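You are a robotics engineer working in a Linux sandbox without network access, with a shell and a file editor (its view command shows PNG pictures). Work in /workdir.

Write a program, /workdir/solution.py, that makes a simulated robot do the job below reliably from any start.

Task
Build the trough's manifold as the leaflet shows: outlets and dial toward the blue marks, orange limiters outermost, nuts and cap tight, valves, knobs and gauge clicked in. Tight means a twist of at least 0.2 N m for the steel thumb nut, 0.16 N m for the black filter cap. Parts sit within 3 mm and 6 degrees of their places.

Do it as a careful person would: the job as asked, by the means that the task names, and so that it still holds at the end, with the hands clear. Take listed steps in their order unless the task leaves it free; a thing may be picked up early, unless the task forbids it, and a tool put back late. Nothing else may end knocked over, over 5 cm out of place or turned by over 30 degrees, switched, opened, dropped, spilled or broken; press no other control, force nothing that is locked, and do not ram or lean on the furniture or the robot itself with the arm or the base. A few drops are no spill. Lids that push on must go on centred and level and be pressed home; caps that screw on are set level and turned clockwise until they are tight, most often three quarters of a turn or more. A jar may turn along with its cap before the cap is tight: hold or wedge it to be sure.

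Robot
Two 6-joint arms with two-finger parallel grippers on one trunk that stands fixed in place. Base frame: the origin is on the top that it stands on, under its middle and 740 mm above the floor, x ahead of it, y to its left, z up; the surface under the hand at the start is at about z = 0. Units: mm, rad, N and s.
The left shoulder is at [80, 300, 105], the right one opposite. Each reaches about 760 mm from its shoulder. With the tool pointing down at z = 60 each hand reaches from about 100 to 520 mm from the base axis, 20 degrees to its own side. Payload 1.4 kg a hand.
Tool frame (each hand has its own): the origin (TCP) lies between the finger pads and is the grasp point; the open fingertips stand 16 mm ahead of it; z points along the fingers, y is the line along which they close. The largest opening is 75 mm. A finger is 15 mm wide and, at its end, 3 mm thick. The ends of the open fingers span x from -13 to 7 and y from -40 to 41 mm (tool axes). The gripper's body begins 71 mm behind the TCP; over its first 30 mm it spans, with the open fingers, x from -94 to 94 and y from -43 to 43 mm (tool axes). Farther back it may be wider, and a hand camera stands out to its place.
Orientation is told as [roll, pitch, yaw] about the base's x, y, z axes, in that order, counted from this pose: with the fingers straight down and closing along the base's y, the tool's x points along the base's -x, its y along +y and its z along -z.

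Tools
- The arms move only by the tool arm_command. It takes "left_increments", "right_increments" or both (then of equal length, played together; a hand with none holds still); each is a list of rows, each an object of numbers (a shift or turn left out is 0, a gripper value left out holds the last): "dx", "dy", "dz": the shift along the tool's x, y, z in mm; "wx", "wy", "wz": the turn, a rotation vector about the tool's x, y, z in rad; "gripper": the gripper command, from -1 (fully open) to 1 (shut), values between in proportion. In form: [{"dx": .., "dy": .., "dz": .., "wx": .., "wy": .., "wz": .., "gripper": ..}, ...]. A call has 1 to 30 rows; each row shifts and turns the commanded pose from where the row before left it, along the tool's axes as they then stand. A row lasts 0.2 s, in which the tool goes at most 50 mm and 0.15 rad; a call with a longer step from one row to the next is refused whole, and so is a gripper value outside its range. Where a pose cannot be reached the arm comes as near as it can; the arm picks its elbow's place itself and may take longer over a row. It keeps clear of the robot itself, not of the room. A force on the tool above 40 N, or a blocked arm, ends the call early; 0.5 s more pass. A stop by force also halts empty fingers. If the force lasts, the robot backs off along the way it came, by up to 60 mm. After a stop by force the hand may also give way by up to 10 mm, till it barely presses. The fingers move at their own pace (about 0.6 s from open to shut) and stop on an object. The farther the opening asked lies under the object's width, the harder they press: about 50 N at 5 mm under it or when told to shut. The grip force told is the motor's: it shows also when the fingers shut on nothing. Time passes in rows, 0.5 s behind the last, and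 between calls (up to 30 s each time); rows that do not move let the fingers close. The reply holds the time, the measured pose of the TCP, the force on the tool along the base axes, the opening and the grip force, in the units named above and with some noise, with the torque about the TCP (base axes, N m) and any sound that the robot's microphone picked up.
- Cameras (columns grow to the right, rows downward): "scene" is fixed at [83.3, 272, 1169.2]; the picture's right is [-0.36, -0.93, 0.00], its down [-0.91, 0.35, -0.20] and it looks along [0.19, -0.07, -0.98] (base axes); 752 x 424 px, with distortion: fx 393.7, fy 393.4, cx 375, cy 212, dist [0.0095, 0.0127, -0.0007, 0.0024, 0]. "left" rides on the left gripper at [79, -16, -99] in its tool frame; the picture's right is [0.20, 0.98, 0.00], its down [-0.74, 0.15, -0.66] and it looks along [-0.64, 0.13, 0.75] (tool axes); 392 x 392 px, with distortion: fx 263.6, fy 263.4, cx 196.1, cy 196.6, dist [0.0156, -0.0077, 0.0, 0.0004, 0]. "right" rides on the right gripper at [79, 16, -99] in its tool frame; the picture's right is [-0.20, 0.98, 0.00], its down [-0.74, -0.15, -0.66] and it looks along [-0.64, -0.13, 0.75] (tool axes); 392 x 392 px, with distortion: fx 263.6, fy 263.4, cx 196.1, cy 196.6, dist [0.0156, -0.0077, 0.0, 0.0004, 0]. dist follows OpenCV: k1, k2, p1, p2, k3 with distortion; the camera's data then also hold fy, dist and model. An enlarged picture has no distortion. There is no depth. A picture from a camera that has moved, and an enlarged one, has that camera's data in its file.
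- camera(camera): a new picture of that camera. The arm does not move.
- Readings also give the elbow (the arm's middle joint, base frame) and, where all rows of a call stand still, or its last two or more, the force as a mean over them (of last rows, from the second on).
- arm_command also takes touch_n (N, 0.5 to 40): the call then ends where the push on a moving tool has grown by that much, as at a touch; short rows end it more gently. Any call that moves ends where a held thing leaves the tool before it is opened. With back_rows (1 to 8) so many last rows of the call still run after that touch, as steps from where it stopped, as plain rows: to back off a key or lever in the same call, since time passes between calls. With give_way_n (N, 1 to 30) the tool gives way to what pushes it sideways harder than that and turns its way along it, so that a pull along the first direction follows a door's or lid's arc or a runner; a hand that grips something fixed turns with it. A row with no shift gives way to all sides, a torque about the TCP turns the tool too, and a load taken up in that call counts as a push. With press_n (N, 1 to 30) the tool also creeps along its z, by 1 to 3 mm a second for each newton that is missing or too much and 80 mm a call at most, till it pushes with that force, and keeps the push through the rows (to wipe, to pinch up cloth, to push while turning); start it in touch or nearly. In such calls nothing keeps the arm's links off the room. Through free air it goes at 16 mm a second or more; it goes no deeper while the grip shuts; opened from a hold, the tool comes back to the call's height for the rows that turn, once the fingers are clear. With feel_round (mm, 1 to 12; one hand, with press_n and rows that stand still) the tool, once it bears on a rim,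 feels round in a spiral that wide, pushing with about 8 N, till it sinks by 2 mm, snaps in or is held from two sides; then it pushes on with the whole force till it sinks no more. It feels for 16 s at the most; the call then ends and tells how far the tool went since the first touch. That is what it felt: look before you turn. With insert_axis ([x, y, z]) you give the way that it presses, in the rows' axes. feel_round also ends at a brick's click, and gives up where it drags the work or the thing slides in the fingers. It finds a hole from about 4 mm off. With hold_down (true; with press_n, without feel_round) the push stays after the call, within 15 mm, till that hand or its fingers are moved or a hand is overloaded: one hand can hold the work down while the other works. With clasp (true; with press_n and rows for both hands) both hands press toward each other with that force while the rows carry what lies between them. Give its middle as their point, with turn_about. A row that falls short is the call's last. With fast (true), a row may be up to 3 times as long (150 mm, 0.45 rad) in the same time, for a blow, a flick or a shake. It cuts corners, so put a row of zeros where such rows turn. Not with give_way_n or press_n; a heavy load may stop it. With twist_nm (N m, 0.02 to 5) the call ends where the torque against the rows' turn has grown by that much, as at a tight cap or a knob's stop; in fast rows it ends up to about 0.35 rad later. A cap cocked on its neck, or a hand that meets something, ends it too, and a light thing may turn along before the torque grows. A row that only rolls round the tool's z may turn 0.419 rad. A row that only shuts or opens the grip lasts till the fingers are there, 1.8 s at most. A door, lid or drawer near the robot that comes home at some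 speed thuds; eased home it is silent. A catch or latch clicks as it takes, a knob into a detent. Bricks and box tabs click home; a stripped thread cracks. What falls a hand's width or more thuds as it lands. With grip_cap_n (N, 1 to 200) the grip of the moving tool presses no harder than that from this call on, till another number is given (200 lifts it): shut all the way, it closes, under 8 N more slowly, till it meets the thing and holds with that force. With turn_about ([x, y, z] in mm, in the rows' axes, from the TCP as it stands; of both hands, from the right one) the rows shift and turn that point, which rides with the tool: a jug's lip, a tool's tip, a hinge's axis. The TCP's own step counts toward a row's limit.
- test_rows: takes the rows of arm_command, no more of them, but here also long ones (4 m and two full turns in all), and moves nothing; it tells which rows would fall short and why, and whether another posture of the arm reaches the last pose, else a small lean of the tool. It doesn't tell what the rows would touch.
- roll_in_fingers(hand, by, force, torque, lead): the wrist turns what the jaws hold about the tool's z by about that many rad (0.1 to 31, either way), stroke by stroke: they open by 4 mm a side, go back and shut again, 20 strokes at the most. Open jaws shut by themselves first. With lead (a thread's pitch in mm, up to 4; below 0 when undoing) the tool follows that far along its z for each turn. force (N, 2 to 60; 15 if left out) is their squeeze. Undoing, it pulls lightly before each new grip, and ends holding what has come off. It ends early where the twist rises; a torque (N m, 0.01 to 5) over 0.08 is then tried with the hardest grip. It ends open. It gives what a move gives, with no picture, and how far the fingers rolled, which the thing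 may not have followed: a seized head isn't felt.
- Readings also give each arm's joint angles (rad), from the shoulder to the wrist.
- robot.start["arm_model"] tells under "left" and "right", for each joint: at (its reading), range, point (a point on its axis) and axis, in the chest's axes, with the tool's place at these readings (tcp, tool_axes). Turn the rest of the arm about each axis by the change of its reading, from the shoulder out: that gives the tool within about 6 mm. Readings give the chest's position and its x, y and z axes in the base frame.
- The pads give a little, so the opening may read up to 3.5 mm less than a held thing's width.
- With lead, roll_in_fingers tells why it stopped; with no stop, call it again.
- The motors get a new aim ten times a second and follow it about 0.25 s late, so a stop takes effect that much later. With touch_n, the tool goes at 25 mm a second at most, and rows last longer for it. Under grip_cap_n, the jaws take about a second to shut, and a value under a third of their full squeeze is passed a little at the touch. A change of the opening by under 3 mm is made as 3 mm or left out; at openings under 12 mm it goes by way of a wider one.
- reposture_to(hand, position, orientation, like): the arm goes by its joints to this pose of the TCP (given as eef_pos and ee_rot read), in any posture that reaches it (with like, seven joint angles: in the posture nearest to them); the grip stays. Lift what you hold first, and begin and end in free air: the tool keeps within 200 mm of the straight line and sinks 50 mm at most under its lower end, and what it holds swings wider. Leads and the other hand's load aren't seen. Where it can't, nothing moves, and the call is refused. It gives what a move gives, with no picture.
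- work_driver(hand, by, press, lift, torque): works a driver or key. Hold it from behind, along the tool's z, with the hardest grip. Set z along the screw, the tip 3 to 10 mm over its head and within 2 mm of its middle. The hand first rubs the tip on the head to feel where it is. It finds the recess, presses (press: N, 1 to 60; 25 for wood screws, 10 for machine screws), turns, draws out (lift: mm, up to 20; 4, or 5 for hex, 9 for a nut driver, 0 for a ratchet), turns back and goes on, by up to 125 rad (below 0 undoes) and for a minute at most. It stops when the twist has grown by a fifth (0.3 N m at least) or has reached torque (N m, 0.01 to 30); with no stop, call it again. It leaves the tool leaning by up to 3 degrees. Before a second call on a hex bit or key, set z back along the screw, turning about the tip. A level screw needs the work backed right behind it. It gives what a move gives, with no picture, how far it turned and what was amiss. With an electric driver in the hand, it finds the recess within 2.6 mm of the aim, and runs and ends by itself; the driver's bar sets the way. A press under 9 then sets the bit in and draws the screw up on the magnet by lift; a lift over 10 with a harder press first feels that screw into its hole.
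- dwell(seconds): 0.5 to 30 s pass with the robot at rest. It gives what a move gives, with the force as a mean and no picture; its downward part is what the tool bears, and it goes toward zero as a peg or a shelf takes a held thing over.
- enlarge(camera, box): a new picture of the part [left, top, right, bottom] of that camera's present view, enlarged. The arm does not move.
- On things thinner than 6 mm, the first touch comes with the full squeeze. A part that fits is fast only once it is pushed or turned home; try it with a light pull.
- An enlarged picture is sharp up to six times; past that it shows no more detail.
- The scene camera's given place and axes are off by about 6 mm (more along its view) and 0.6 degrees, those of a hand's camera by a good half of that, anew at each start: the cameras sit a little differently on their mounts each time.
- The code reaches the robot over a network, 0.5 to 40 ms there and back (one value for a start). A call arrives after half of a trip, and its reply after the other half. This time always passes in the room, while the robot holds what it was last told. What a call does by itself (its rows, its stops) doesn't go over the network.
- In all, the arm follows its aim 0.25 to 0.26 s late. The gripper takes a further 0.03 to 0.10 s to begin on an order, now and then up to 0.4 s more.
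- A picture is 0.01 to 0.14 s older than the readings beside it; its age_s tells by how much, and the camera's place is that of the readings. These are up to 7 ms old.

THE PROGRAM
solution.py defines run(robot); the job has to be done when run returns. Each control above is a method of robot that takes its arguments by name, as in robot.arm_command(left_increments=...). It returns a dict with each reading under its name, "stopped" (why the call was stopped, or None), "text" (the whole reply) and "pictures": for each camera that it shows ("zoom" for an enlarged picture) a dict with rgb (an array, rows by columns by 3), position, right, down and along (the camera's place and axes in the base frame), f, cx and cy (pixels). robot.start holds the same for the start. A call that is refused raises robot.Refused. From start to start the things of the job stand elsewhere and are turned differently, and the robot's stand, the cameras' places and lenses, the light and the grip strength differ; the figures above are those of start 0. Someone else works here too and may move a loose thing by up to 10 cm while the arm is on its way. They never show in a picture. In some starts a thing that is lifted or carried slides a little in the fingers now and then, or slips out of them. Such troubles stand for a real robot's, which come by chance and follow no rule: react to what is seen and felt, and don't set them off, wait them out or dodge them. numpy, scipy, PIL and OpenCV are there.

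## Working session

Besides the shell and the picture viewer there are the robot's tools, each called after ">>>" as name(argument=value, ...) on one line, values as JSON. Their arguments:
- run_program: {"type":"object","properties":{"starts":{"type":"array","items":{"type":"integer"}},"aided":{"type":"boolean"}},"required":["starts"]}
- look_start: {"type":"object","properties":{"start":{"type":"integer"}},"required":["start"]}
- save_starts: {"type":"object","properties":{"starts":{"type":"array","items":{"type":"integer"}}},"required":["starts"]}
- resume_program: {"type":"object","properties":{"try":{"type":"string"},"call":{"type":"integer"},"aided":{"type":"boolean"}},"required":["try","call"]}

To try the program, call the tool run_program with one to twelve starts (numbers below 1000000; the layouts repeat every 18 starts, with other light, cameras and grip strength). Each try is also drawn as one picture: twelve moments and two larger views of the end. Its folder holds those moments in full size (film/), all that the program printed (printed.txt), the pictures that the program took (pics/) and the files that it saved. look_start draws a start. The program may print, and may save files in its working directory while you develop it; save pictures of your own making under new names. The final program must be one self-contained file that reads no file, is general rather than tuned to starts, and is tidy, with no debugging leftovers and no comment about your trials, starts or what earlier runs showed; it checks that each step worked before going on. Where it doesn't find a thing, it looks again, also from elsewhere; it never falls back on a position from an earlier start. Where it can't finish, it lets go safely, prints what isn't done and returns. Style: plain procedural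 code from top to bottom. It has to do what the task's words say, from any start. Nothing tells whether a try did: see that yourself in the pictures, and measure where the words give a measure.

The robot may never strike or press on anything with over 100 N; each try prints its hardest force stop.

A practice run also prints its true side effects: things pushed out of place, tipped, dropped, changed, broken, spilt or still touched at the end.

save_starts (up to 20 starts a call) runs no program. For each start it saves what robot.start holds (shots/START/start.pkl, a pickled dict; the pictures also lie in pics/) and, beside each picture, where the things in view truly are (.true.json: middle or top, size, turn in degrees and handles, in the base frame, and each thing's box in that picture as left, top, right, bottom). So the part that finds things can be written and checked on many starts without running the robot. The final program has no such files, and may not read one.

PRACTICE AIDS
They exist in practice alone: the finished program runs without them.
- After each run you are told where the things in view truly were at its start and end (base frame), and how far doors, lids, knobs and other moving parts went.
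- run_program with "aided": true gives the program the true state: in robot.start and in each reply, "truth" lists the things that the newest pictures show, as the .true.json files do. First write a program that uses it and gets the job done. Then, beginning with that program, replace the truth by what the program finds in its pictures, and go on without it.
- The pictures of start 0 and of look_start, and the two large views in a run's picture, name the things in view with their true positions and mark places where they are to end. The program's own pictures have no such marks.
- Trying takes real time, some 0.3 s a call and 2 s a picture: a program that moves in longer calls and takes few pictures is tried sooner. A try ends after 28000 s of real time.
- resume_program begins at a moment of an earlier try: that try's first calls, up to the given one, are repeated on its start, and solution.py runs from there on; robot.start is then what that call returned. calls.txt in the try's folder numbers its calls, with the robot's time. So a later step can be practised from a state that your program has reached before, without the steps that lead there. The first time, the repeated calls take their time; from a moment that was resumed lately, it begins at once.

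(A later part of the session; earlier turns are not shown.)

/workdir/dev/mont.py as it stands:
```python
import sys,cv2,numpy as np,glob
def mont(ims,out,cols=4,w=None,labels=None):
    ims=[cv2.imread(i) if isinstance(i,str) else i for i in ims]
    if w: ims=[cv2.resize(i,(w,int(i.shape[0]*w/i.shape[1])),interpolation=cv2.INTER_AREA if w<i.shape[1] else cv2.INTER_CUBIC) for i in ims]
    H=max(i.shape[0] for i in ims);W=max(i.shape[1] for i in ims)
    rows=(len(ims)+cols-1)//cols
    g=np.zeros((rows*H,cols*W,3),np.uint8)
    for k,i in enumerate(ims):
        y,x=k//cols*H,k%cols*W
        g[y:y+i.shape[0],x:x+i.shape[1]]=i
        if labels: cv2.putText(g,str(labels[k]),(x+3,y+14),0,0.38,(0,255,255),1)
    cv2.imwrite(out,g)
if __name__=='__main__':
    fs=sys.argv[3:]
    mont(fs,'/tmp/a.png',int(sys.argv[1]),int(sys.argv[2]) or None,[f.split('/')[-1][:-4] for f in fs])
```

```bash
cd /workdir; cat src/p8*
```

```text
# ---------------------------------------------------------------- taking parts

def levelled(R):
    """A lying part's axes, turned about its z so that its x points down."""
    return R @ rot(2, heading(-R[2]))


def note_rest(part, p, R):
    """Keeps where a part rests on the bench."""
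    if part.kind == "pipe":
        R = rot(2, heading(R[:, 0]))
    elif abs(R[2, 2]) > 0.95 and part.kind != "gauge":
        R = np.eye(3) if R[2, 2] > 0 else DOWN
    elif part.kind == "gauge" and abs(R[2, 1]) > 0.7:
        R = levelled(R) @ ON_RIM
    elif abs(R[2, 2]) < 0.8:
        R = levelled(R)
    part.p, part.R, part.seat, part.trusted = p, R, None, False


def close_up_of(arm, kind, p, R, spare):
    if kind == "pipe":
        return close_up(arm, p + R @ [0, OUTLET_Y[0], 40], 110)
    return close_up(arm, middle_of(kind, p, R), length(SIZES[kind]) / 2 + spare)


def seen_at(arm, kind, p, R, within=8, covers=(), height_doubt=1.5):
    """The fit of a part in a close-up of the pose at which it is expected."""
    view = close_up_of(arm, kind, p, R, 6 + within)
    tilt = 0.012 if abs(R[2, 2]) > 0.95 else 0.04
    fit = find_shape(view, SHAPES[kind], [(p, R)], within, [6, 6, height_doubt, tilt, tilt, 0.1], covers)
    trace("  see", kind, fit.p - p, round(fit.share, 2), round(fit.colour, 2), round(fit.count))
    return fit


def lose(part, last):
    """Notes that a part is somewhere near the place where it last was."""
    part.p, part.last = None, last * [1, 1, 0]


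def photograph(point):
    """Takes new photos of the bench round a point."""
    world.photos = []
    forget_looks()
    for arm in world.arms:
        sweep(arm, bench_cells(point, 300), 4, world.pipe)


def search(part):
    """Looks for a part that is not where it was, first near that place, then all over. Tells whether it is found."""
    if part.kind == "pipe":
        photograph(part.last)
        find_pipe()
        return True
    forget_looks()
    near, far = sorted(world.arms, key=lambda arm: length(arm.base - part.last))
    for arm, radius, count in [(near, 40, 2), (far, 40, 1), (near, 200, 4), (far, 200, 3),
                               (near, 2000, 12), (far, 2000, 12)]:
        world.sightings = []
        sweep(arm, bench_cells(part.last, radius), count, part)
        for sighting in sorted(world.sightings, key=lambda s: -s.weight):
            p, R = sighted_pose(sighting)
            if sighting.kind == part.kind and not is_known(middle_of(part.kind, p, R)):
                trace("  found", part.kind, p, sighting.tilt, [(s.tilt, round(s.weight)) for s in world.sightings])
                note_rest(part, p, R)
                part.trusted = length((p - part.last)[:2]) < 10
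                return True
    return False


def gripped(pose, grip):
    """The tool's pose for a grip on a part at a pose."""
    return pose[0] + pose[1] @ grip.p, pose[1] @ grip.R


def come_near(arm, p, R, opening=None):
    """Takes the hand to a little way before a pose, from where its camera sees what lies there."""
    backs = np.array([p - back * R[:, 2] + lift * Z for back, lift in ((42, 4), (30, 16), (15, 30))])
    q, gap = room_for(arm, backs, R, max(arm.width, opening or 0), load_balls(arm))
    q = q[(gap > 3) & (joint_margin(arm, q) > 0.01) & (q[:, 2] > BENT)]
    goal = q[0] if len(q) else over(arm, solve(arm, p, R), HOVER)
    travel(arm, goal, opening)
    settle(arm, goal)
    rest(0.5)


def come_down(arm, p, R):
    """Lowers the hand to a pose, then eases the command so that the hand does not creep on."""
    poise(arm, p, R, 8, 2)
    sink(arm, p[2])
    trace("  sunk", (arm.p - p) @ R)
    send(arm, [eased_aim(arm, 0.4)])
    trace("  down", (arm.p - p) @ R)


def shut_on(arm, part, width, least=None):
    """Shuts the fingers and checks that they have met something of that width, or at least so wide."""
    set_opening(arm, 0, GRIPS[part.kind][1])
    trace("  gripped", part.kind, arm.width, arm.squeeze)
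    if not (least or width) - 4 < arm.width + 1.5 < width + 4:
        raise Trouble("the fingers missed the %s" % part.kind)


def take(move):
    """Looks at a part from near by, grips it and lifts it.

    A part that does not show from there is gripped only once a search has found it in that same place.
    """
    arm, part, grip = move.arm, move.part, move.grip
    trace(part.kind, arm.name, round(move.merit, 1), part.p, round(tilt_of(part.R)), round(tilt_of(move.goal[1])), round(tilt_of(-move.start[1] @ move.grip.R)), round(tilt_of(-move.goal[1] @ move.grip.R)), world.reply["t"])
    come_near(arm, *gripped(move.start, grip), grip.width + grip.play)
    fit = seen_at(arm, part.kind, part.p, part.R)
    before = part.R
    if fit.share > 0.55 and fit.count > 45:
        note_rest(part, fit.p, fit.R)
    elif not part.trusted:
        lose(part, part.p)
        raise Trouble("the %s is not where it had been" % part.kind)
    start = part.p, part.R @ before.T @ move.start[1]
    come_down(arm, *gripped(start, grip))
    lose(part, part.p)
    shut_on(arm, part, grip.width, grip.least)
    arm.held = Record(part=part, p=(start[0] - arm.p) @ arm.R, R=arm.R.T @ start[1],
                      width=arm.width, grip=grip, origin=start)
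    rise(arm, HOVER)
    rest(0.5)
    measure_held(arm)


def held_pose(arm):
    return arm.p + arm.R @ arm.held.p, arm.R @ arm.held.R


def hand_pose(arm, p, R):
    """The tool's pose that puts the held part at a pose."""
    R = R @ arm.held.R.T
    return p - R @ arm.held.p, R


def is_empty(arm):
    return arm.width < 0.5 * arm.held.width


def measure_held(arm):
    """Sees how the part sits in the fingers, in which it may have slid or turned. Tells whether it showed."""
    held, kind = arm.held, arm.held.part.kind
    if is_empty(arm):
        raise Trouble("the %s slipped out of the fingers" % kind)
    view = close_up_of(arm, kind, *held_pose(arm), 12)
    view.p, view.R = (view.p - view.tool_p) @ view.tool_R, view.tool_R.T @ view.R
    view.tool_p, view.tool_R = np.zeros(3), np.eye(3)
    spread = [3, 3, 3, 0.03, 0.06, 0.03]
    fit = find_shape(view, SHAPES[kind], [(held.p, held.R)], 6, spread)
    if fit.share < 0.7:
        turns = rot(1, np.arange(-0.6, 0.61, 0.15))
        slid = find_shape(view, SHAPES[kind], [(12 * Z + T @ (held.p - 12 * Z), T @ held.R) for T in turns], 14, spread)
        fit = slid if slid.share > fit.share + 0.08 else fit
    trace("  held", fit.p - held.p, (turn_vector(fit.R @ held.R.T) * 1000).round(), round(fit.share, 2), round(fit.count), arm.width)
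    if fit.share > 0.45:
        held.p, held.R = fit.p, fit.R
    return fit.share > 0.45


# ---------------------------------------------------------------- setting parts down

def let_go(arm, spare=11):
    """Opens the fingers a little and goes up."""
    if arm.held:
        part = arm.held.part
        part.p, part.R = held_pose(arm)
    if arm.squeeze > 4:
        set_opening(arm, min(arm.width + spare, 75))
    arm.held = None
    rise(arm, HOVER)
    rest(0.5)


def lay_down(arm, p, R):
    """Sets the held part on the bench, where it may roll and so has to be looked for anew."""
    part, planned = arm.held.part, gripped((p, R), arm.held.grip)
    travel(arm, over(arm, solve(arm, *planned), HOVER))
    rest(0.5)
    measure_held(arm)
    hand_p, hand_R = hand_pose(arm, p, R)
    if room_for(arm, hand_p[None], hand_R, arm.width + 8, skip=[part])[1][0] < -2:
        hand_p, hand_R = planned
    poise(arm, hand_p, hand_R, 8, 5)
    sink(arm, hand_p[2] - 1.5, tries=2)
    let_go(arm, 15)
    lose(part, part.p)


def fetch(parts, goals):
    """Gets one of these parts into a hand that can take it to one of the goals. Returns that move."""
    for _ in range(6):
        found = [part for part in parts if part.p is not None or search(part)]
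        move = best_of(direct_move(part, goals) for part in found if not has_fallen_over(part))
        relay = None
        if move is None or move.merit < 1.5 + 2 * world.unrest:
            relay = best_of(relay_move(part, goals) for part in ([move.part] if move else found))
        if move is None and relay is None:
            relay = best_of(rough_move(part) for part in found)
        if relay and (move is None or relay.merit > move.merit + 0.3):
            take(relay)
            lay_down(relay.arm, *relay.goal)
        elif move:
            take(move)
            return move
        else:
            break
    raise Trouble("no %s can be taken to its place" % parts[0].kind)


# ---------------------------------------------------------------- setting parts in

# For each kind: how far past the rim of its site the hand takes it, and the depth that shows it to be in.
DEPTHS = {"pipe": (24, 18), "nut": (10, 7.5), "filter": (18, 12), "cap": (4.5, 3.8),
          "limiter": (7, 5.3), "valve": (6, 4.3), "knob": (8, 5.5), "gauge": (6, 4.3)}


def assembly(with_board=False):
    """All that has been set on the board and can be seen, as (shape, p, R)."""
    built = [(SHAPES[part.kind], part.p, part.R) for part in world.parts if part.placed and part.kind != "limiter"]
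    return built + [(SHAPES["board"], world.board.p, world.board.R)] * with_board


def site_at(y, z):
    """A point on the line through the studs, with the shape of the things round it."""
    point, R = on_board(0, y, z), world.board.R
    things = assembly(with_board=y in LUG_Y or not world.pipe.placed)
    form = joined([(form, (p - point) @ R, R.T @ axes) for form, p, axes in things], 200)
    return Record(form=form, p=point, R=R, expected=point, doubt=5, radius=52, feet=np.zeros((1, 3)))


def measure_site(arm, site, cover):
    """Corrects a site's pose by a close-up, to agree with where this hand is taken to be. Tells whether it is known."""
    view = close_up(arm, site.p, site.radius)
    spread = [site.doubt, site.doubt, min(site.doubt, 2), 0.005, 0.005, 0.007]
    fit = find_shape(view, site.form, [(site.expected, world.board.R)], 2 * site.doubt, spread, [cover])
    trace("  site", fit.p - site.p, (turn_vector(fit.R @ site.R.T) * 1000).round(), round(fit.share, 2), round(fit.count))
    if fit.share > 0.45 and fit.count * fit.share > 14:
        site.p, site.R = fit.p, fit.R
        if site.doubt > 1:
            site.expected, site.doubt = fit.p, 1
    return site.doubt == 1


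def find_site(arm, site, cover):
    if not measure_site(arm, site, cover):
        world.board.in_doubt = True
        raise Trouble("the board is not where it had been")


def depths_in(arm, site):
    """How far each foot of the held part has gone below a site."""
    p, R = held_pose(arm)
    return (site.p - p + site.feet @ (site.R - R).T)[:, 2]


def rock(arm):
    """Turns the held pipe to and fro about the upright, so that a lug that bears on its stud slips over it."""
    turns = rot(2, 0.09 * np.sin(np.arange(1, 25) * np.pi / 6) * np.linspace(0.6, 1, 24))
    glide(arm, solve(arm, arm.p, turns @ arm.R), push=0.7 * WEIGHTS["pipe"])


def stir(arm):
    """Slides the held part to and fro every way under a light push, so that it drops in."""
    steps = np.arange(1, 49)
    way = apply(rot(2, steps * np.pi / 24), X) * 4 * np.sin(steps * np.pi / 3)[:, None]
    glide(arm, solve(arm, arm.p + way, arm.R), push=2.5)


def lower_in(arm, site, depth):
    """Lowers the held part by depth into a site, as far as it goes lightly. Returns the depth reached."""
    entry = depth if depth < 7.5 else 6
    sink(arm, arm.p[2] + depths_in(arm, site).mean() - entry, tries=2)
    trace("  entry", depths_in(arm, site))
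    if depths_in(arm, site).min() > 3 and depth > entry + 1:
        glide(arm, line_to(arm, arm.p + (depths_in(arm, site).mean() - depth) * Z, step=4), push=1, stride=5)
        trace("  depth", depths_in(arm, site))
    return depths_in(arm, site).min()


def set_in(arm, site, R):
    """Lowers the held part into a site, and tries anew where it stays on the rim or slips down beside it."""
    kind, bias = arm.held.part.kind, np.zeros(3)
    depth, needed = DEPTHS[kind]
    come_near(arm, *hand_pose(arm, site.p, R))
    for offset in (0, 0, 2 * X, -2 * X, 2 * Y, -2 * Y):
        for within in (4, 1):
            if not measure_held(arm):
                raise Trouble("the %s sits badly in the fingers" % kind)
            find_site(arm, site, (SHAPES[kind], *held_pose(arm)))
            poise(arm, *hand_pose(arm, site.p + bias + offset, site.R @ world.board.R.T @ R), 7, within)
        reached = lower_in(arm, site, depth)
        if reached < needed:
            trace("  stir")
            rock(arm) if kind == "pipe" else stir(arm)
            reached = lower_in(arm, site, depth)
        aside = (held_pose(arm)[0] - site.p - bias) * [1, 1, 0]
        trace("  aside", aside[:2])
        if reached > needed and length(aside) < 4.5:
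            return
        bias -= 3.5 * unit(aside) * (reached > needed)
        rise(arm, 14 + depths_in(arm, site).max())
        needed -= 0.3
    raise Trouble("the %s does not go in" % kind)
```

```bash
cd /workdir; ls runs/039_start112 | head -30; tail -60 runs/039_start112/printed.txt | cut -c1-250; cat dev/dbg.py; cat dev/h.py
```

```text
calls.txt
film
film.png
log.pkl
pics
printed.txt
solution.py
trace.txt
Setback: the cap is not where it had been @1575
Setback: the cap is not where it had been @1613
Setback: the cap is not where it had been @1649
Setback: the cap is not where it had been @1690
NOT DONE 14 cap @1690


# ================= development only
import pickle, time, os, glob, traceback
np.set_printoptions(precision=1, suppress=True, linewidth=200)
LOG, MOVES = [], []
_out = open('trace.txt', 'w', buffering=1)
_print = print
def trace(*a): _print(*a, file=_out)
SAID = []
class Stop(Exception): pass
def print(*a):
    _print(*a, '@%d' % world.reply['t']); trace('!!', *a, '@', world.reply['t'], 'pic', len(LOG)); SAID.append(str(a[-1]))
    if a[0] == 'Setback:' and not isinstance(a[1], Trouble): trace(traceback.format_exc())
    if a[0] == 'Setback:' and (len(SAID) > 3 and len(set(SAID[-4:])) == 1 or world.reply['t'] > 3600): raise Stop()
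_view_of = view_of
def view_of(arm, picture):
    v = _view_of(arm, picture)
    pic = dict(picture); pic['rgb'] = cv2.imencode('.jpg', picture['rgb'], [cv2.IMWRITE_JPEG_QUALITY, 97, cv2.IMWRITE_JPEG_SAMPLING_FACTOR, cv2.IMWRITE_JPEG_SAMPLING_FACTOR_444])[1]
    LOG.append(dict(arm=arm.name, pic=pic, width=arm.width, errors=arm.errors.copy(), wood=arm.wood.copy(), t=world.reply['t'], tag=getattr(world, 'tag', None),
                    held=arm.held and (arm.held.part.kind, arm.held.p, arm.held.R)))
    v.index = len(LOG) - 1
    return v
_close_up = close_up
def close_up(*a, **k):
    v = _close_up(*a, **k); LOG[-1]['range'] = v.range
    return v
_find_shape = find_shape
def find_shape(view, form, poses, within, spread, covers=()):
    fit = _find_shape(view, form, poses, within, spread, covers)
    LOG[view.index].setdefault('fits', []).append(dict(form=form, poses=poses if len(poses) < 12 else poses[:1], within=within, spread=spread, covers=covers, fit=fit, cam=(view.p, view.R, view.tool_p, view.tool_R)))
    if world.pipe is not None: _out.write('#%d' % view.index)
    return fit
_take_readings = take_readings
def take_readings(reply):
    _take_readings(reply)
    MOVES.append(dict({k: v for k, v in reply.items() if k != 'pictures'}, aims=[a.aim for a in world.arms], reads=[a.read for a in world.arms], tag=getattr(world, 'tag', None)))
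    for l in reply['text'].split('\n'):
        if l.startswith('heard'): trace('   ', l)
def frozen():
    return {k: v for k, v in vars(world).items() if k not in ('robot', 'photos', 'heard')}
def save():
    pickle.dump(dict(world=frozen(), log=LOG, moves=MOVES), open('log.pkl', 'wb'))
def _key(r): return np.r_[r['t'], r['left_eef_pos'], r['right_eef_pos']]
def checkpoint(name):
    rest(0.5)
    run = os.path.basename(os.getcwd())
    trace('=== CHECKPOINT', name, 't', world.reply['t'], 'cpu', round(time.process_time()))
    pickle.dump((_key(world.reply), pickle.dumps(frozen())), open(f'/workdir/ck/{run}_{name}.pkl', 'wb'))
def begin(robot):
    """True if resumed"""
    if robot.start.get('t', 0) < 1:
        set_up(robot); return False
    found = [(pickle.load(open(f, 'rb')), f) for f in sorted(glob.glob('/workdir/ck/*_%s_*.pkl' % os.path.basename(os.getcwd()).split('_')[1]))[::-1]]
    (key, data), f = min(found, key=lambda x: length(x[0][0] - _key(robot.start)))
    _print('resumed', f, length(key - _key(robot.start)).round(1))
    assert length(key - _key(robot.start)) < 3
    vars(world).update(pickle.loads(data)); world.robot = robot; world.photos = []; world.heard = ''
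    for arm in world.arms:
        arm.told.side = arm.side; arm.parked = PARKED * [arm.side, 1, 1, 1, 1, 1]
        for k, v in dict(looks=[], refused=[], came_from=arm.q).items(): vars(arm).setdefault(k, v)
    take_readings(robot.start)
    return True
LIMIT = 99
def run(robot):
    try:
        if not begin(robot):
            world.steps = leaflet_steps(); persist(survey)
        done = 0
        while world.steps and done < LIMIT:
            checkpoint('%02d%s' % (18 - len(world.steps), world.steps[0].kind))
            persist(do_step, world.steps[0]); world.steps.pop(0); done += 1
        checkpoint('%02dend' % (18 - len(world.steps)))
        print('BUILT' if not world.steps else 'LIMIT')
    except (Trouble, Stop):
        print('NOT DONE', len(world.steps), world.steps[0].kind)
    except Exception:
        print(traceback.format_exc()[-700:])
    finally:
        save()
    try: persist(stand_clear)
    except (Trouble, Stop): print('not clear')
"""offline harness"""
import pickle,sys,glob,json,time
sys.path.insert(0,'/workdir/dev')
for _f in sorted(glob.glob('/workdir/src/p*.py')): exec(compile(open(_f).read(),_f,'exec'))
from mont import mont
trace=print
np.set_printoptions(precision=2,suppress=True,linewidth=220)
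TRUTH=pickle.load(open('/workdir/dev/truth18.pkl','rb'))
def boot(s):
    d=pickle.load(open(f'/workdir/shots/{s%18}/start.pkl','rb'))
    set_up(Record(start=d,Refused=KeyError)); return world.arms
def armof(n): return world.arms[n=='right']
def overlay(view,items,scale=1):
    im=cv2.resize(view.rgb[:,:,::-1].copy(),None,fx=scale,fy=scale,interpolation=cv2.INTER_CUBIC)
    for item in items:
        pts,px,n=outline(view,*item)
        if len(px)==0: continue
        pl,cl=edges_near(view,px,n,2);met=((abs(pl)<1.4)&(cl>0)).any(1)
        for u,ok in zip(px,met):
            cv2.circle(im,tuple(np.rint(((u+.5)*scale-.5)*16).astype(int)),16,(0,255,0) if ok else (0,0,255),-1,cv2.LINE_AA,4)
    return im

PAL=dict(blue=(255,0,0),green=(0,255,0),orange=(0,80,255),brass=(0,220,255),white=(255,255,255),black=(160,0,160))
def classmap(view):
    m=colours_of(view.arm,cv2.GaussianBlur(view.rgb,(0,0),0.8));im=np.zeros(view.rgb.shape,np.float32)+m['grey'][...,None]*110
    for k,c in PAL.items(): im=im*(1-m[k][...,None])+m[k][...,None]*c
    return im.astype(np.uint8)
def load(run):
    d=pickle.load(open(f'/workdir/runs/{run}/log.pkl','rb'))
    vars(world).clear();vars(world).update(d['world']);world.log=d['log'];world.moves=d['moves'];_side();world.photos=[];return d['log']
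def loadck(name):
    vars(world).clear();vars(world).update(pickle.loads(pickle.load(open(f'/workdir/ck/{name}.pkl','rb'))[1]));world.photos=[];_side();world.robot=Record(Refused=KeyError)
def fitview(i,k=-1,scale=1):
    v=getview(i);f=world.log[i]['fits'][k];v.p,v.R,v.tool_p,v.tool_R=f['cam'];return v,f
def fitimg(i,k=-1):
    if 'fits' not in world.log[i]: return getview(i).rgb[:,:,::-1].copy()
    v,f=fitview(i,k);return overlay(v,[(f['form'],f['fit'].p,f['fit'].R,f['covers'])])
def sheet(idx,cols=4,w=None,out='/tmp/a.png'): mont([fitimg(i) for i in idx],out,cols,w,[str(i%len(world.log)) for i in idx])
def getview(i,keep=False):
    e=world.log[i];arm=armof(e['arm']);arm.width=e['width'];arm.wood=e['wood']
    if not keep and len(e['errors'])==23: set_errors(arm,e['errors'].copy())
    v=view_of(arm,dict(e['pic'],rgb=cv2.imdecode(e['pic']['rgb'],1)));v.index=i;v.tag=e['tag'];v.range=e.get('range',220 if v.f>270 else 300);return v

KN={'mesh filter':'filter','flow limiter':'limiter','thumb nut':'nut','filter cap':'cap','valve head':'valve','valve knob':'knob','gauge':'gauge'}
def truth_of(s): return [(k,np.array(t['centre']),t) for t in TRUTH[s%18] for n,k in KN.items() if n in t['name']]

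def _side():
    for arm in world.arms:
        vars(arm).setdefault("looks",[]); vars(arm).setdefault("came_from",arm.q); vars(arm).setdefault("refused",[]); arm.parked=PARKED*[arm.side,1,1,1,1,1]
    for arm in world.arms:
        if hasattr(arm,"told"): arm.told.side=arm.side
def upgrade():
    for arm in world.arms:
        if not hasattr(arm,'told'):
            arm.told=Record(base=arm.base.copy(),tilt=np.eye(3)); arm.first=solve(arm.told,arm.base+[338,-6*arm.side,119],DOWN)
            set_errors(arm,ERROR_MEAN); locate(arm)
def topmap(title='',marks=()):
    s=0.55; im=np.full((int(900*s),int(1700*s),3),255,np.uint8)
    P=lambda v:(int((950-v[1])*s),int((750-v[0])*s))
    for b in obstacles():
        c=(170,170,170) if b[5]<20 else (100,100,100)
        cv2.line(im,P(b[:2]),P(b[2:4]),c,max(int(2*b[4]*s),1)) 
    g=GRID[::2,::2].reshape(-1,3); g=g[room_gaps(g+20*Z)<0]
    for v in g: cv2.circle(im,P(v),1,(200,200,255),-1)
    for p in world.parts:
        if p.p is not None and not p.placed and p.kind!='pipe':
            c=dict(PAL,grey=(0,0,0))[p.colour]; cv2.line(im,P(p.p),P(p.p+p.R[:,2]*SIZES[p.kind][0]),c,int(2*SIZES[p.kind][1]*s)); cv2.putText(im,p.kind[:3],P(p.p+[0,-20,0]),0,0.35,(0,0,200))
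    for v in marks: cv2.circle(im,P(v),3,(0,0,255),-1)
    cv2.putText(im,title,(5,15),0,0.5,(0,0,0)); return im
```

```bash
cd /workdir; cat src/p9*
```

```text
# ---------------------------------------------------------------- setting parts on their sites

# For each kind, from the board's top: the rim that its foot passes, where the foot then rests, and where it ends.
HEIGHTS = {"pipe": (24, 0, 0), "nut": (24, 11.5, 4.3), "filter": (53, 26, 26), "cap": (53, 48.7, 44),
           "limiter": (54, 26, 26), "valve": (54, 46, 45), "knob": (82, 73, 72), "gauge": (54, 46, 45)}


def stand(part, y, height):
    """Notes that a part stands upright on the line through the studs."""
    yaw = heading(part.R[:, 0]) if part.kind == "gauge" else heading(world.board.R[:, 0])
    part.seat, part.p, part.R = (y, height), on_board(0, y, height), rot(2, yaw)


def seen_standing(arm, part, site):
    """Tells whether a part shows on its measured site, and notes its height and its turn there."""
    (y, height), (_, loose, home) = part.seat, HEIGHTS[part.kind]
    fit = seen_at(arm, part.kind, site.p, part.R, 5, [(site.form, site.p, site.R)], 3)
    ray = unit(fit.p - camera_pose(arm, arm.read)[0])
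    off = fit.p - site.p
    off -= ray * (off[:2] @ ray[:2]) / (ray[:2] @ ray[:2] + 0.05)
    trace("  stands", off, round(height + off[2], 1), round(tilt_of(fit.R), 1), round(np.degrees(heading(fit.R[:, 0] @ site.R)), 1))
    shows = fit.share > 0.5 and (fit.count > 20 if part.kind == "limiter" else fit.colour > 0.15)
    if not (shows and length(off[:2]) < 2.5 and home - 4 < height + off[2] < loose + 4):
        return False
    part.R = world.board.R @ site.R.T @ fit.R
    stand(part, y, height + off[2])
    site.p = site.p + off[2] * Z
    return True


def seen_stuck(arm, part, site):
    """Tells whether a part that should have dropped in shows askew in its socket's mouth, and notes it there."""
    form, foot = SHAPES[part.kind], site.p + (HEIGHTS[part.kind][0] - 5 - part.seat[1]) * Z
    poses = [(foot, turn(0.15 * way)) for way in (0 * X, X, -X, Y, -Y)]
    fit = find_shape(close_up_of(arm, part.kind, foot, site.R, 14), form, poses, 5, [3, 3, 3, 0.15, 0.15, 0.1],
                     [(site.form, site.p, site.R)])
    trace("  stuck?", fit.p - foot, round(tilt_of(fit.R)), round(fit.share, 2), round(fit.colour, 2), round(fit.count))
    if is_clear(fit):
        part.p, part.R, part.seat, part.trusted = fit.p, fit.R, None, True
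    return is_clear(fit)


def check_standing(part, arm=None, highest=np.inf):
    """Makes sure that a part stands on its site, by a look from where the hand is and by others if need be."""
    for from_way in [None] * (arm is not None) + [Z, unit(Z - 0.6 * X)]:
        arm = arm if from_way is None else look_at(part.p, 150, from_way)
        site = site_at(*part.seat)
        if measure_site(arm, site, (SHAPES[part.kind], part.p, part.R)) and seen_standing(arm, part, site):
            if part.seat[1] < highest:
                return
        elif part.kind in ("limiter", "filter") and seen_stuck(arm, part, site):
            raise Trouble("the %s has stuck in the mouth of its socket" % part.kind)
    if part.seat[1] < highest:
        world.board.in_doubt = site.doubt > 1
        lose(part, part.p)
    raise Trouble("the %s does not sit in its place" % part.kind)


def set_on(step):
    """Brings a part to its site and lets go of it there."""
    rim, loose, _ = HEIGHTS[step.kind]
    goals = spun(on_board(0, step.y, rim - DEPTHS[step.kind][0]), world.board.R)
    move = fetch(loose_parts(step.kind, step.colour), goals)
    set_in(move.arm, site_at(step.y, rim), move.goal[1])
    let_go(move.arm)
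    step.part, step.arm = move.part, move.arm
    stand(step.part, step.y, loose)


def set_pipe_on(step):
    """Sets the pipe over both studs, its outlets toward the blue marks."""
    pipe = world.pipe
    arm = fetch([pipe], only(world.board.p, world.board.R)).arm
    site = site_at(0, HEIGHTS["pipe"][0])
    site.radius, site.feet = 150, np.outer(LUG_Y, Y)
    p, R = hand_pose(arm, site.p, site.R)
    sight = R @ arm.mount_R[:, 2] @ site.R
    too_flat = np.arctan2(sight[0], -sight[2]) - 0.7
    if too_flat > 0.1:
        come_near(arm, p + 15 * Z, turn(too_flat * site.R[:, 1]) @ R)
        find_site(arm, site, (SHAPES["pipe"], *held_pose(arm)))
    set_in(arm, site, world.board.R)
    let_go(arm)
    stand(pipe, 0, 0)
    for y in LUG_Y:
        arm, site = look_at(on_board(0, y, 10), 170, unit(Z - 0.7 * X)), site_at(y, 0)
        site.radius = 80
        find_site(arm, site, (SHAPES["pipe"], pipe.p, pipe.R))
        form = joined([(SHAPES["pipe"], -y * Y, np.eye(3))])
        fit = find_shape(close_up(arm, site.p, 80), form, [(site.p, site.R)], 8, [4, 4, 2, 0.01, 0.01, 0.02])
        trace("  lug", fit.p - site.p, round(fit.share, 2), round(fit.count))
        if fit.share < 0.45 or length(fit.p - site.p) > 7:
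            raise Trouble("the pipe does not lie over both studs")
    step.part = pipe


# ---------------------------------------------------------------- screwing and pressing

YAW_STEP = 0.13
# For each threaded kind: its pitch, the turn in rad that is more than enough, and the twist in N m that it needs.
THREADS = {"nut": (1.0, 70, 0.2), "cap": (1.5, 35, 0.16)}


def from_above(part, foot, yaws, lean=0.0):
    """The tool's poses for gripping a standing part from above."""
    R = rot(2, yaws) @ rot(1, lean) @ DOWN
    return foot + (GRIPS[part.kind][2] + 5) * Z - 11 * R[..., 2], R


def turning_runs(part, foot, width, leans=(0, -0.15, 0.15, -0.3, 0.3)):
    """The runs of yaws through which an open hand can turn clockwise round a standing part."""
    runs = []
    for arm in world.arms:
        for lean in leans:
            yaws = heading(foot - arm.base) + np.arange(2, -2.01, -YAW_STEP)
            q, gap = room_for(arm, *from_above(part, foot, yaws, lean), width + 11, skip=[part])
            margin = joint_margin(arm, q)
            ends = np.flatnonzero(np.diff(np.r_[False, (gap > 1.5) & (margin > 0.04), False]))
            ease = np.minimum(gap / 9, 1) + np.minimum(margin / 0.3, 1) - length(foot - arm.base) / 500
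            ease += world.unrest * world.random.random(len(yaws)) - 5 * abs(lean)
            runs += [Record(arm=arm, lean=lean, yaws=yaws[a:b], ease=ease[a:b]) for a, b in ends.reshape(-1, 2)]
    if not runs:
        raise Trouble("no hand can reach the %s from above" % part.kind)
    return runs


def come_over(run, part, yaw, width):
    """Brings the open hand over a standing part and sees its site. Returns where the part's foot is.

    A part that does not show from there is looked for once; if it is nowhere else, the grip will tell.
    """
    come_near(run.arm, *from_above(part, part.p, yaw, run.lean), width + 11)
    site = site_at(*part.seat)
    find_site(run.arm, site, (SHAPES[part.kind], part.p, part.R))
    if not seen_standing(run.arm, part, site) and not part.trusted:
        part.trusted = True
        check_standing(part)
        return come_over(run, part, yaw, width)
    return site.p


def twist_of(arm):
    """The twist against a clockwise turn in N m, as told and as the lag of the roll joint shows it."""
    return np.array([world.reply[arm.name + "_ft_torque"][2], (arm.aim - arm.read)[5] * STIFFNESS[5] / 1000])


def turn_stroke(arm, part, p, yaws, lowest):
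    """Turns the open hand back, grips and turns clockwise. Returns how often the twist was felt to be enough.

    The grip point p follows the part: down its thread, and sideways to where it has drawn the hand.
    """
    (width, _, _), (pitch, _, needed) = GRIPS[part.kind], THREADS[part.kind]
    path = solve(arm, p, rot(2, yaws) @ DOWN)
    glide(arm, np.vstack([path[path[:, 5] < arm.q[5]][::-1], path[:2]]))
    if length(arm.p - p) > 2.5:
        settle(arm, path[1])
        glide(arm, path[2:3])
    idle, felt, places = twist_of(arm), 0, [p.copy()]
    trace("   idle", arm.p - p)
    shut_on(arm, part, width)
    for piece in np.array_split(yaws[3:], len(yaws) // 8 + 1):
        p[2] = max(p[2] - pitch * len(piece) * YAW_STEP / (2 * np.pi), lowest)
        try:
            glide(arm, solve(arm, p, rot(2, piece) @ DOWN), push=2)
        except Trouble:
            felt += (twist_of(arm) - idle)[0] > 1.1 * needed
            break
        trace("   twist", (twist_of(arm) - idle) * 100, idle * 100, arm.p - p)
        places.append(arm.p)
        felt += (twist_of(arm) - idle).min() > 1.1 * needed
        if felt == 2:
            break
    set_opening(arm, width + 11)
    p[:2] += 0.5 * (np.mean(places, 0) - p)[:2]
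    return felt


def screw_tight(part):
    """Turns a nut or the cap down until it sits on its seat and the twist is enough."""
    width, home, enough = GRIPS[part.kind][0], HEIGHTS[part.kind][2], THREADS[part.kind][1]
    runs = turning_runs(part, on_board(0, part.seat[0], home), width, [0])
    run = max(runs, key=lambda run: len(run.yaws) + run.ease.mean() + 9 * world.unrest * world.random.random())
    arm, yaws = run.arm, run.yaws
    trace("screw", part.kind, arm.name, len(yaws))
    if len(yaws) < 7:
        raise Trouble("there is no room to turn the %s" % part.kind)
    p, R = from_above(part, come_over(run, part, np.median(yaws), width), np.median(yaws))
    lowest, felt = p[2] - part.seat[1] + home, 0
    come_down(arm, p, R)
    for _ in range(int(enough / YAW_STEP / (len(yaws) - 3))):
        felt += turn_stroke(arm, part, p, yaws, lowest)
        if felt >= 2:
            break
    let_go(arm)
    stand(part, part.seat[0], home + p[2] - lowest)
    if felt < 2:
        raise Trouble("the %s is not tight" % part.kind)
    check_standing(part, arm, home + 2.7)


def press_home(arm, part):
    """Presses the gripped part down until it clicks, tries it with a light pull and lets go."""
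    q, world.heard = arm.q.copy(), ""
    for force in (8, 14, 20, 25, 30, 34):
        push_down(arm, q, force)
        clicked = "snap" in world.heard or "click" in world.heard
        if clicked:
            break
    push_down(arm, q, 0)
    q, height = arm.q.copy(), arm.p[2]
    push_down(arm, q, -3)
    fast = arm.p[2] - height < 1.8
    trace("  pressed", force, clicked, round(arm.p[2] - height, 1))
    push_down(arm, q, 0)
    let_go(arm)
    if "pop" in world.heard or not (clicked or fast):
        raise Trouble("the %s did not click in" % part.kind)
    check_standing(part, arm)


def click_in(part):
    """Grips a valve or knob from above and presses it home."""
    width = GRIPS[part.kind][0]
    run = max(turning_runs(part, part.p, width), key=lambda run: run.ease.max())
    yaw = run.yaws[run.ease.argmax()]
    come_down(run.arm, *from_above(part, come_over(run, part, yaw, width), yaw, run.lean))
    shut_on(run.arm, part, width)
    press_home(run.arm, part)


# ---------------------------------------------------------------- the gauge

def find_dial(gauge):
    """Looks at one face of the standing gauge, and makes its x point out of the white dial."""
    head = gauge.p + 42 * Z
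    arm = look_at(head, 170, unit(0.8 * Z - gauge.R[:, 0] * np.sign(gauge.R[0, 0] + 1e-9)))
    site = site_at(*gauge.seat)
    find_site(arm, site, (SHAPES["gauge"], gauge.p, gauge.R))
    if not seen_standing(arm, gauge, site):
        check_standing(gauge)
        raise Trouble("the gauge was not seen")
    view = close_up(arm, site.p + 42 * Z, 30)
    side = unit(view.p - head) @ gauge.R[:, 0]
    rings = apply(rot(0, np.arange(60) * np.pi / 30), np.array([[[10.8, 0, 9]], [[9.7, 0, 19]]]) * np.sign(side))
    pixels = project(view, site.p + 42 * Z + rings @ gauge.R.T)
    face, bezel = np.median(sample(hues_of(view.rgb), pixels)[..., 2], 1)
    trace("  dial", round(side, 2), round(face - bezel, 2))
    if abs(side) < 0.3:
        raise Trouble("the gauge's face was not seen")
    if (face > bezel + 0.5) != (side > 0):
        gauge.R = gauge.R @ rot(2, np.pi)


def dial_miss(gauge):
    """The turn that would bring the dial toward the blue marks."""
    return wrap(heading(-world.board.R[:, 0]) - heading(gauge.R[:, 0]))


def gauge_grips(gauge):
    """The ways to grip the standing gauge across its faces or its rim, and how far each can turn it."""
    grips = []
    for run in turning_runs(gauge, gauge.p, 40):
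        for width, quarter in ((GAUGE_THICK, 1), (40, 0)):
            for yaw in heading(gauge.R[:, 0]) + np.arange(quarter - 6, 7, 2) * np.pi / 2:
                if run.yaws[-1] <= yaw <= run.yaws[0]:
                    for miss in dial_miss(gauge) + np.array([-2, 0, 2]) * np.pi:
                        by = np.clip(yaw + miss, run.yaws[-1], run.yaws[0]) - yaw
                        cost = 9 * abs(miss - by) + 0.1 * abs(by) + width / 100 - 0.1 * run.ease.mean()
                        grips.append(Record(run=run, yaw=yaw, width=width, by=by, cost=cost))
    if not grips:
        raise Trouble("no hand can turn the gauge")
    return grips


def aim_gauge(gauge):
    """Turns the gauge in its socket until the dial faces the marks, then presses it home."""
    find_dial(gauge)
    for _ in range(6):
        grip = min(gauge_grips(gauge), key=lambda grip: grip.cost)
        arm, lean, before = grip.run.arm, grip.run.lean, dial_miss(gauge)
        foot = come_over(grip.run, gauge, grip.yaw, grip.width)
        trace("gauge", arm.name, round(grip.yaw, 2), lean, round(grip.by, 2), round(before, 3), round(dial_miss(gauge), 3))
        come_down(arm, *from_above(gauge, foot, grip.yaw - wrap(dial_miss(gauge) - before), lean))
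        shut_on(arm, gauge, grip.width)
        yaws = grip.yaw + np.linspace(0, grip.by, int(abs(grip.by) / YAW_STEP) + 2)
        glide(arm, solve(arm, *from_above(gauge, foot, yaws[1:], lean)))
        gauge.R = rot(2, grip.by + wrap(dial_miss(gauge) - before)) @ gauge.R
        if abs(dial_miss(gauge)) < 0.02:
            press_home(arm, gauge)
            break
        let_go(arm)
    else:
        raise Trouble("the gauge does not turn")
    find_dial(gauge)
    if abs(dial_miss(gauge)) > 0.08:
        raise Trouble("the dial does not face the marks")


# ---------------------------------------------------------------- the job

def leaflet_steps():
    order = [("pipe", "brass", 0)] + [("nut", "grey", y) for y in LUG_Y]
    order += [("filter", "grey", FILTER_Y), ("cap", "black", FILTER_Y)]
    order += [("limiter", colour, y) for colour, y in zip(("orange", "green", "green", "orange"), OUTLET_Y)]
    order += [("valve", "grey", y) for y in OUTLET_Y] + [("knob", "blue", y) for y in OUTLET_Y]
    order += [("gauge", "black", GAUGE_Y)]
    return [Record(kind=kind, colour=colour, y=y, part=None) for kind, colour, y in order]


def do_step(step):
    """Sets a part on its site, unless it stands there already, and fastens it."""
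    if step.part is not None and step.part.p is None and not search(step.part):
        stand(step.part, step.y, HEIGHTS[step.kind][1])
    if step.part is None or step.part.seat is None:
        step.part = None
        set_pipe_on(step) if step.kind == "pipe" else set_on(step)
    if step.kind in THREADS:
        screw_tight(step.part)
    elif step.kind in ("valve", "knob"):
        click_in(step.part)
    elif step.kind == "gauge":
        aim_gauge(step.part)
    elif step.kind != "pipe":
        check_standing(step.part, None if world.unrest else step.arm)
    stand(step.part, step.y, HEIGHTS[step.kind][2])
    step.part.placed = True


def find_board_again():
    """Finds the board with all that stands on it after it has been moved."""
    before = world.board
    photograph(before.p)
    find_board()
    measure_board()
    for part in world.parts:
        if part.p is not None and part.seat and length(part.p - before.p - before.R @ np.r_[0, part.seat]) < 1:
            part.p, part.R = on_board(0, *part.seat), world.board.R @ before.R.T @ part.R


def free_hands():
    """Leaves both hands empty and in free air; what is still held goes back to where it was taken."""
    rest(1.5)
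    for arm in world.arms:
        if arm.held and is_empty(arm):
            lose(arm.held.part, arm.p)
            arm.held = None
        if clearance(arm, arm.q, arm.width, load_balls(arm)) < 15:
            rise(arm, HOVER) if arm.held else let_go(arm)
        if arm.held:
            lay_down(arm, *arm.held.origin)


def persist(action, *arguments):
    """Does something, and begins it anew from a safe state where it goes wrong."""
    for attempt in range(10):
        world.unrest = min(0.25 * attempt, 1)
        try:
            if attempt:
                free_hands()
                if world.board is not None and world.board.in_doubt:
                    find_board_again()
            return action(*arguments)
        except (Trouble, ValueError, world.robot.Refused) as trouble:
            print("Setback:", trouble)
    raise Trouble("too many setbacks")


def stand_clear():
    free_hands()
    for arm in world.arms:
        park(arm)


def run(robot):
    set_up(robot)
    steps = leaflet_steps()
    try:
        persist(survey)
        while steps:
            persist(do_step, steps[0])
            steps.pop(0)
        print("The manifold is built.")
    except Trouble:
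        print("Not done:", ", ".join("%s %s" % (step.colour, step.kind) for step in steps))
    try:
        persist(stand_clear)
    except Trouble:
        print("The hands could not be drawn back.")
```

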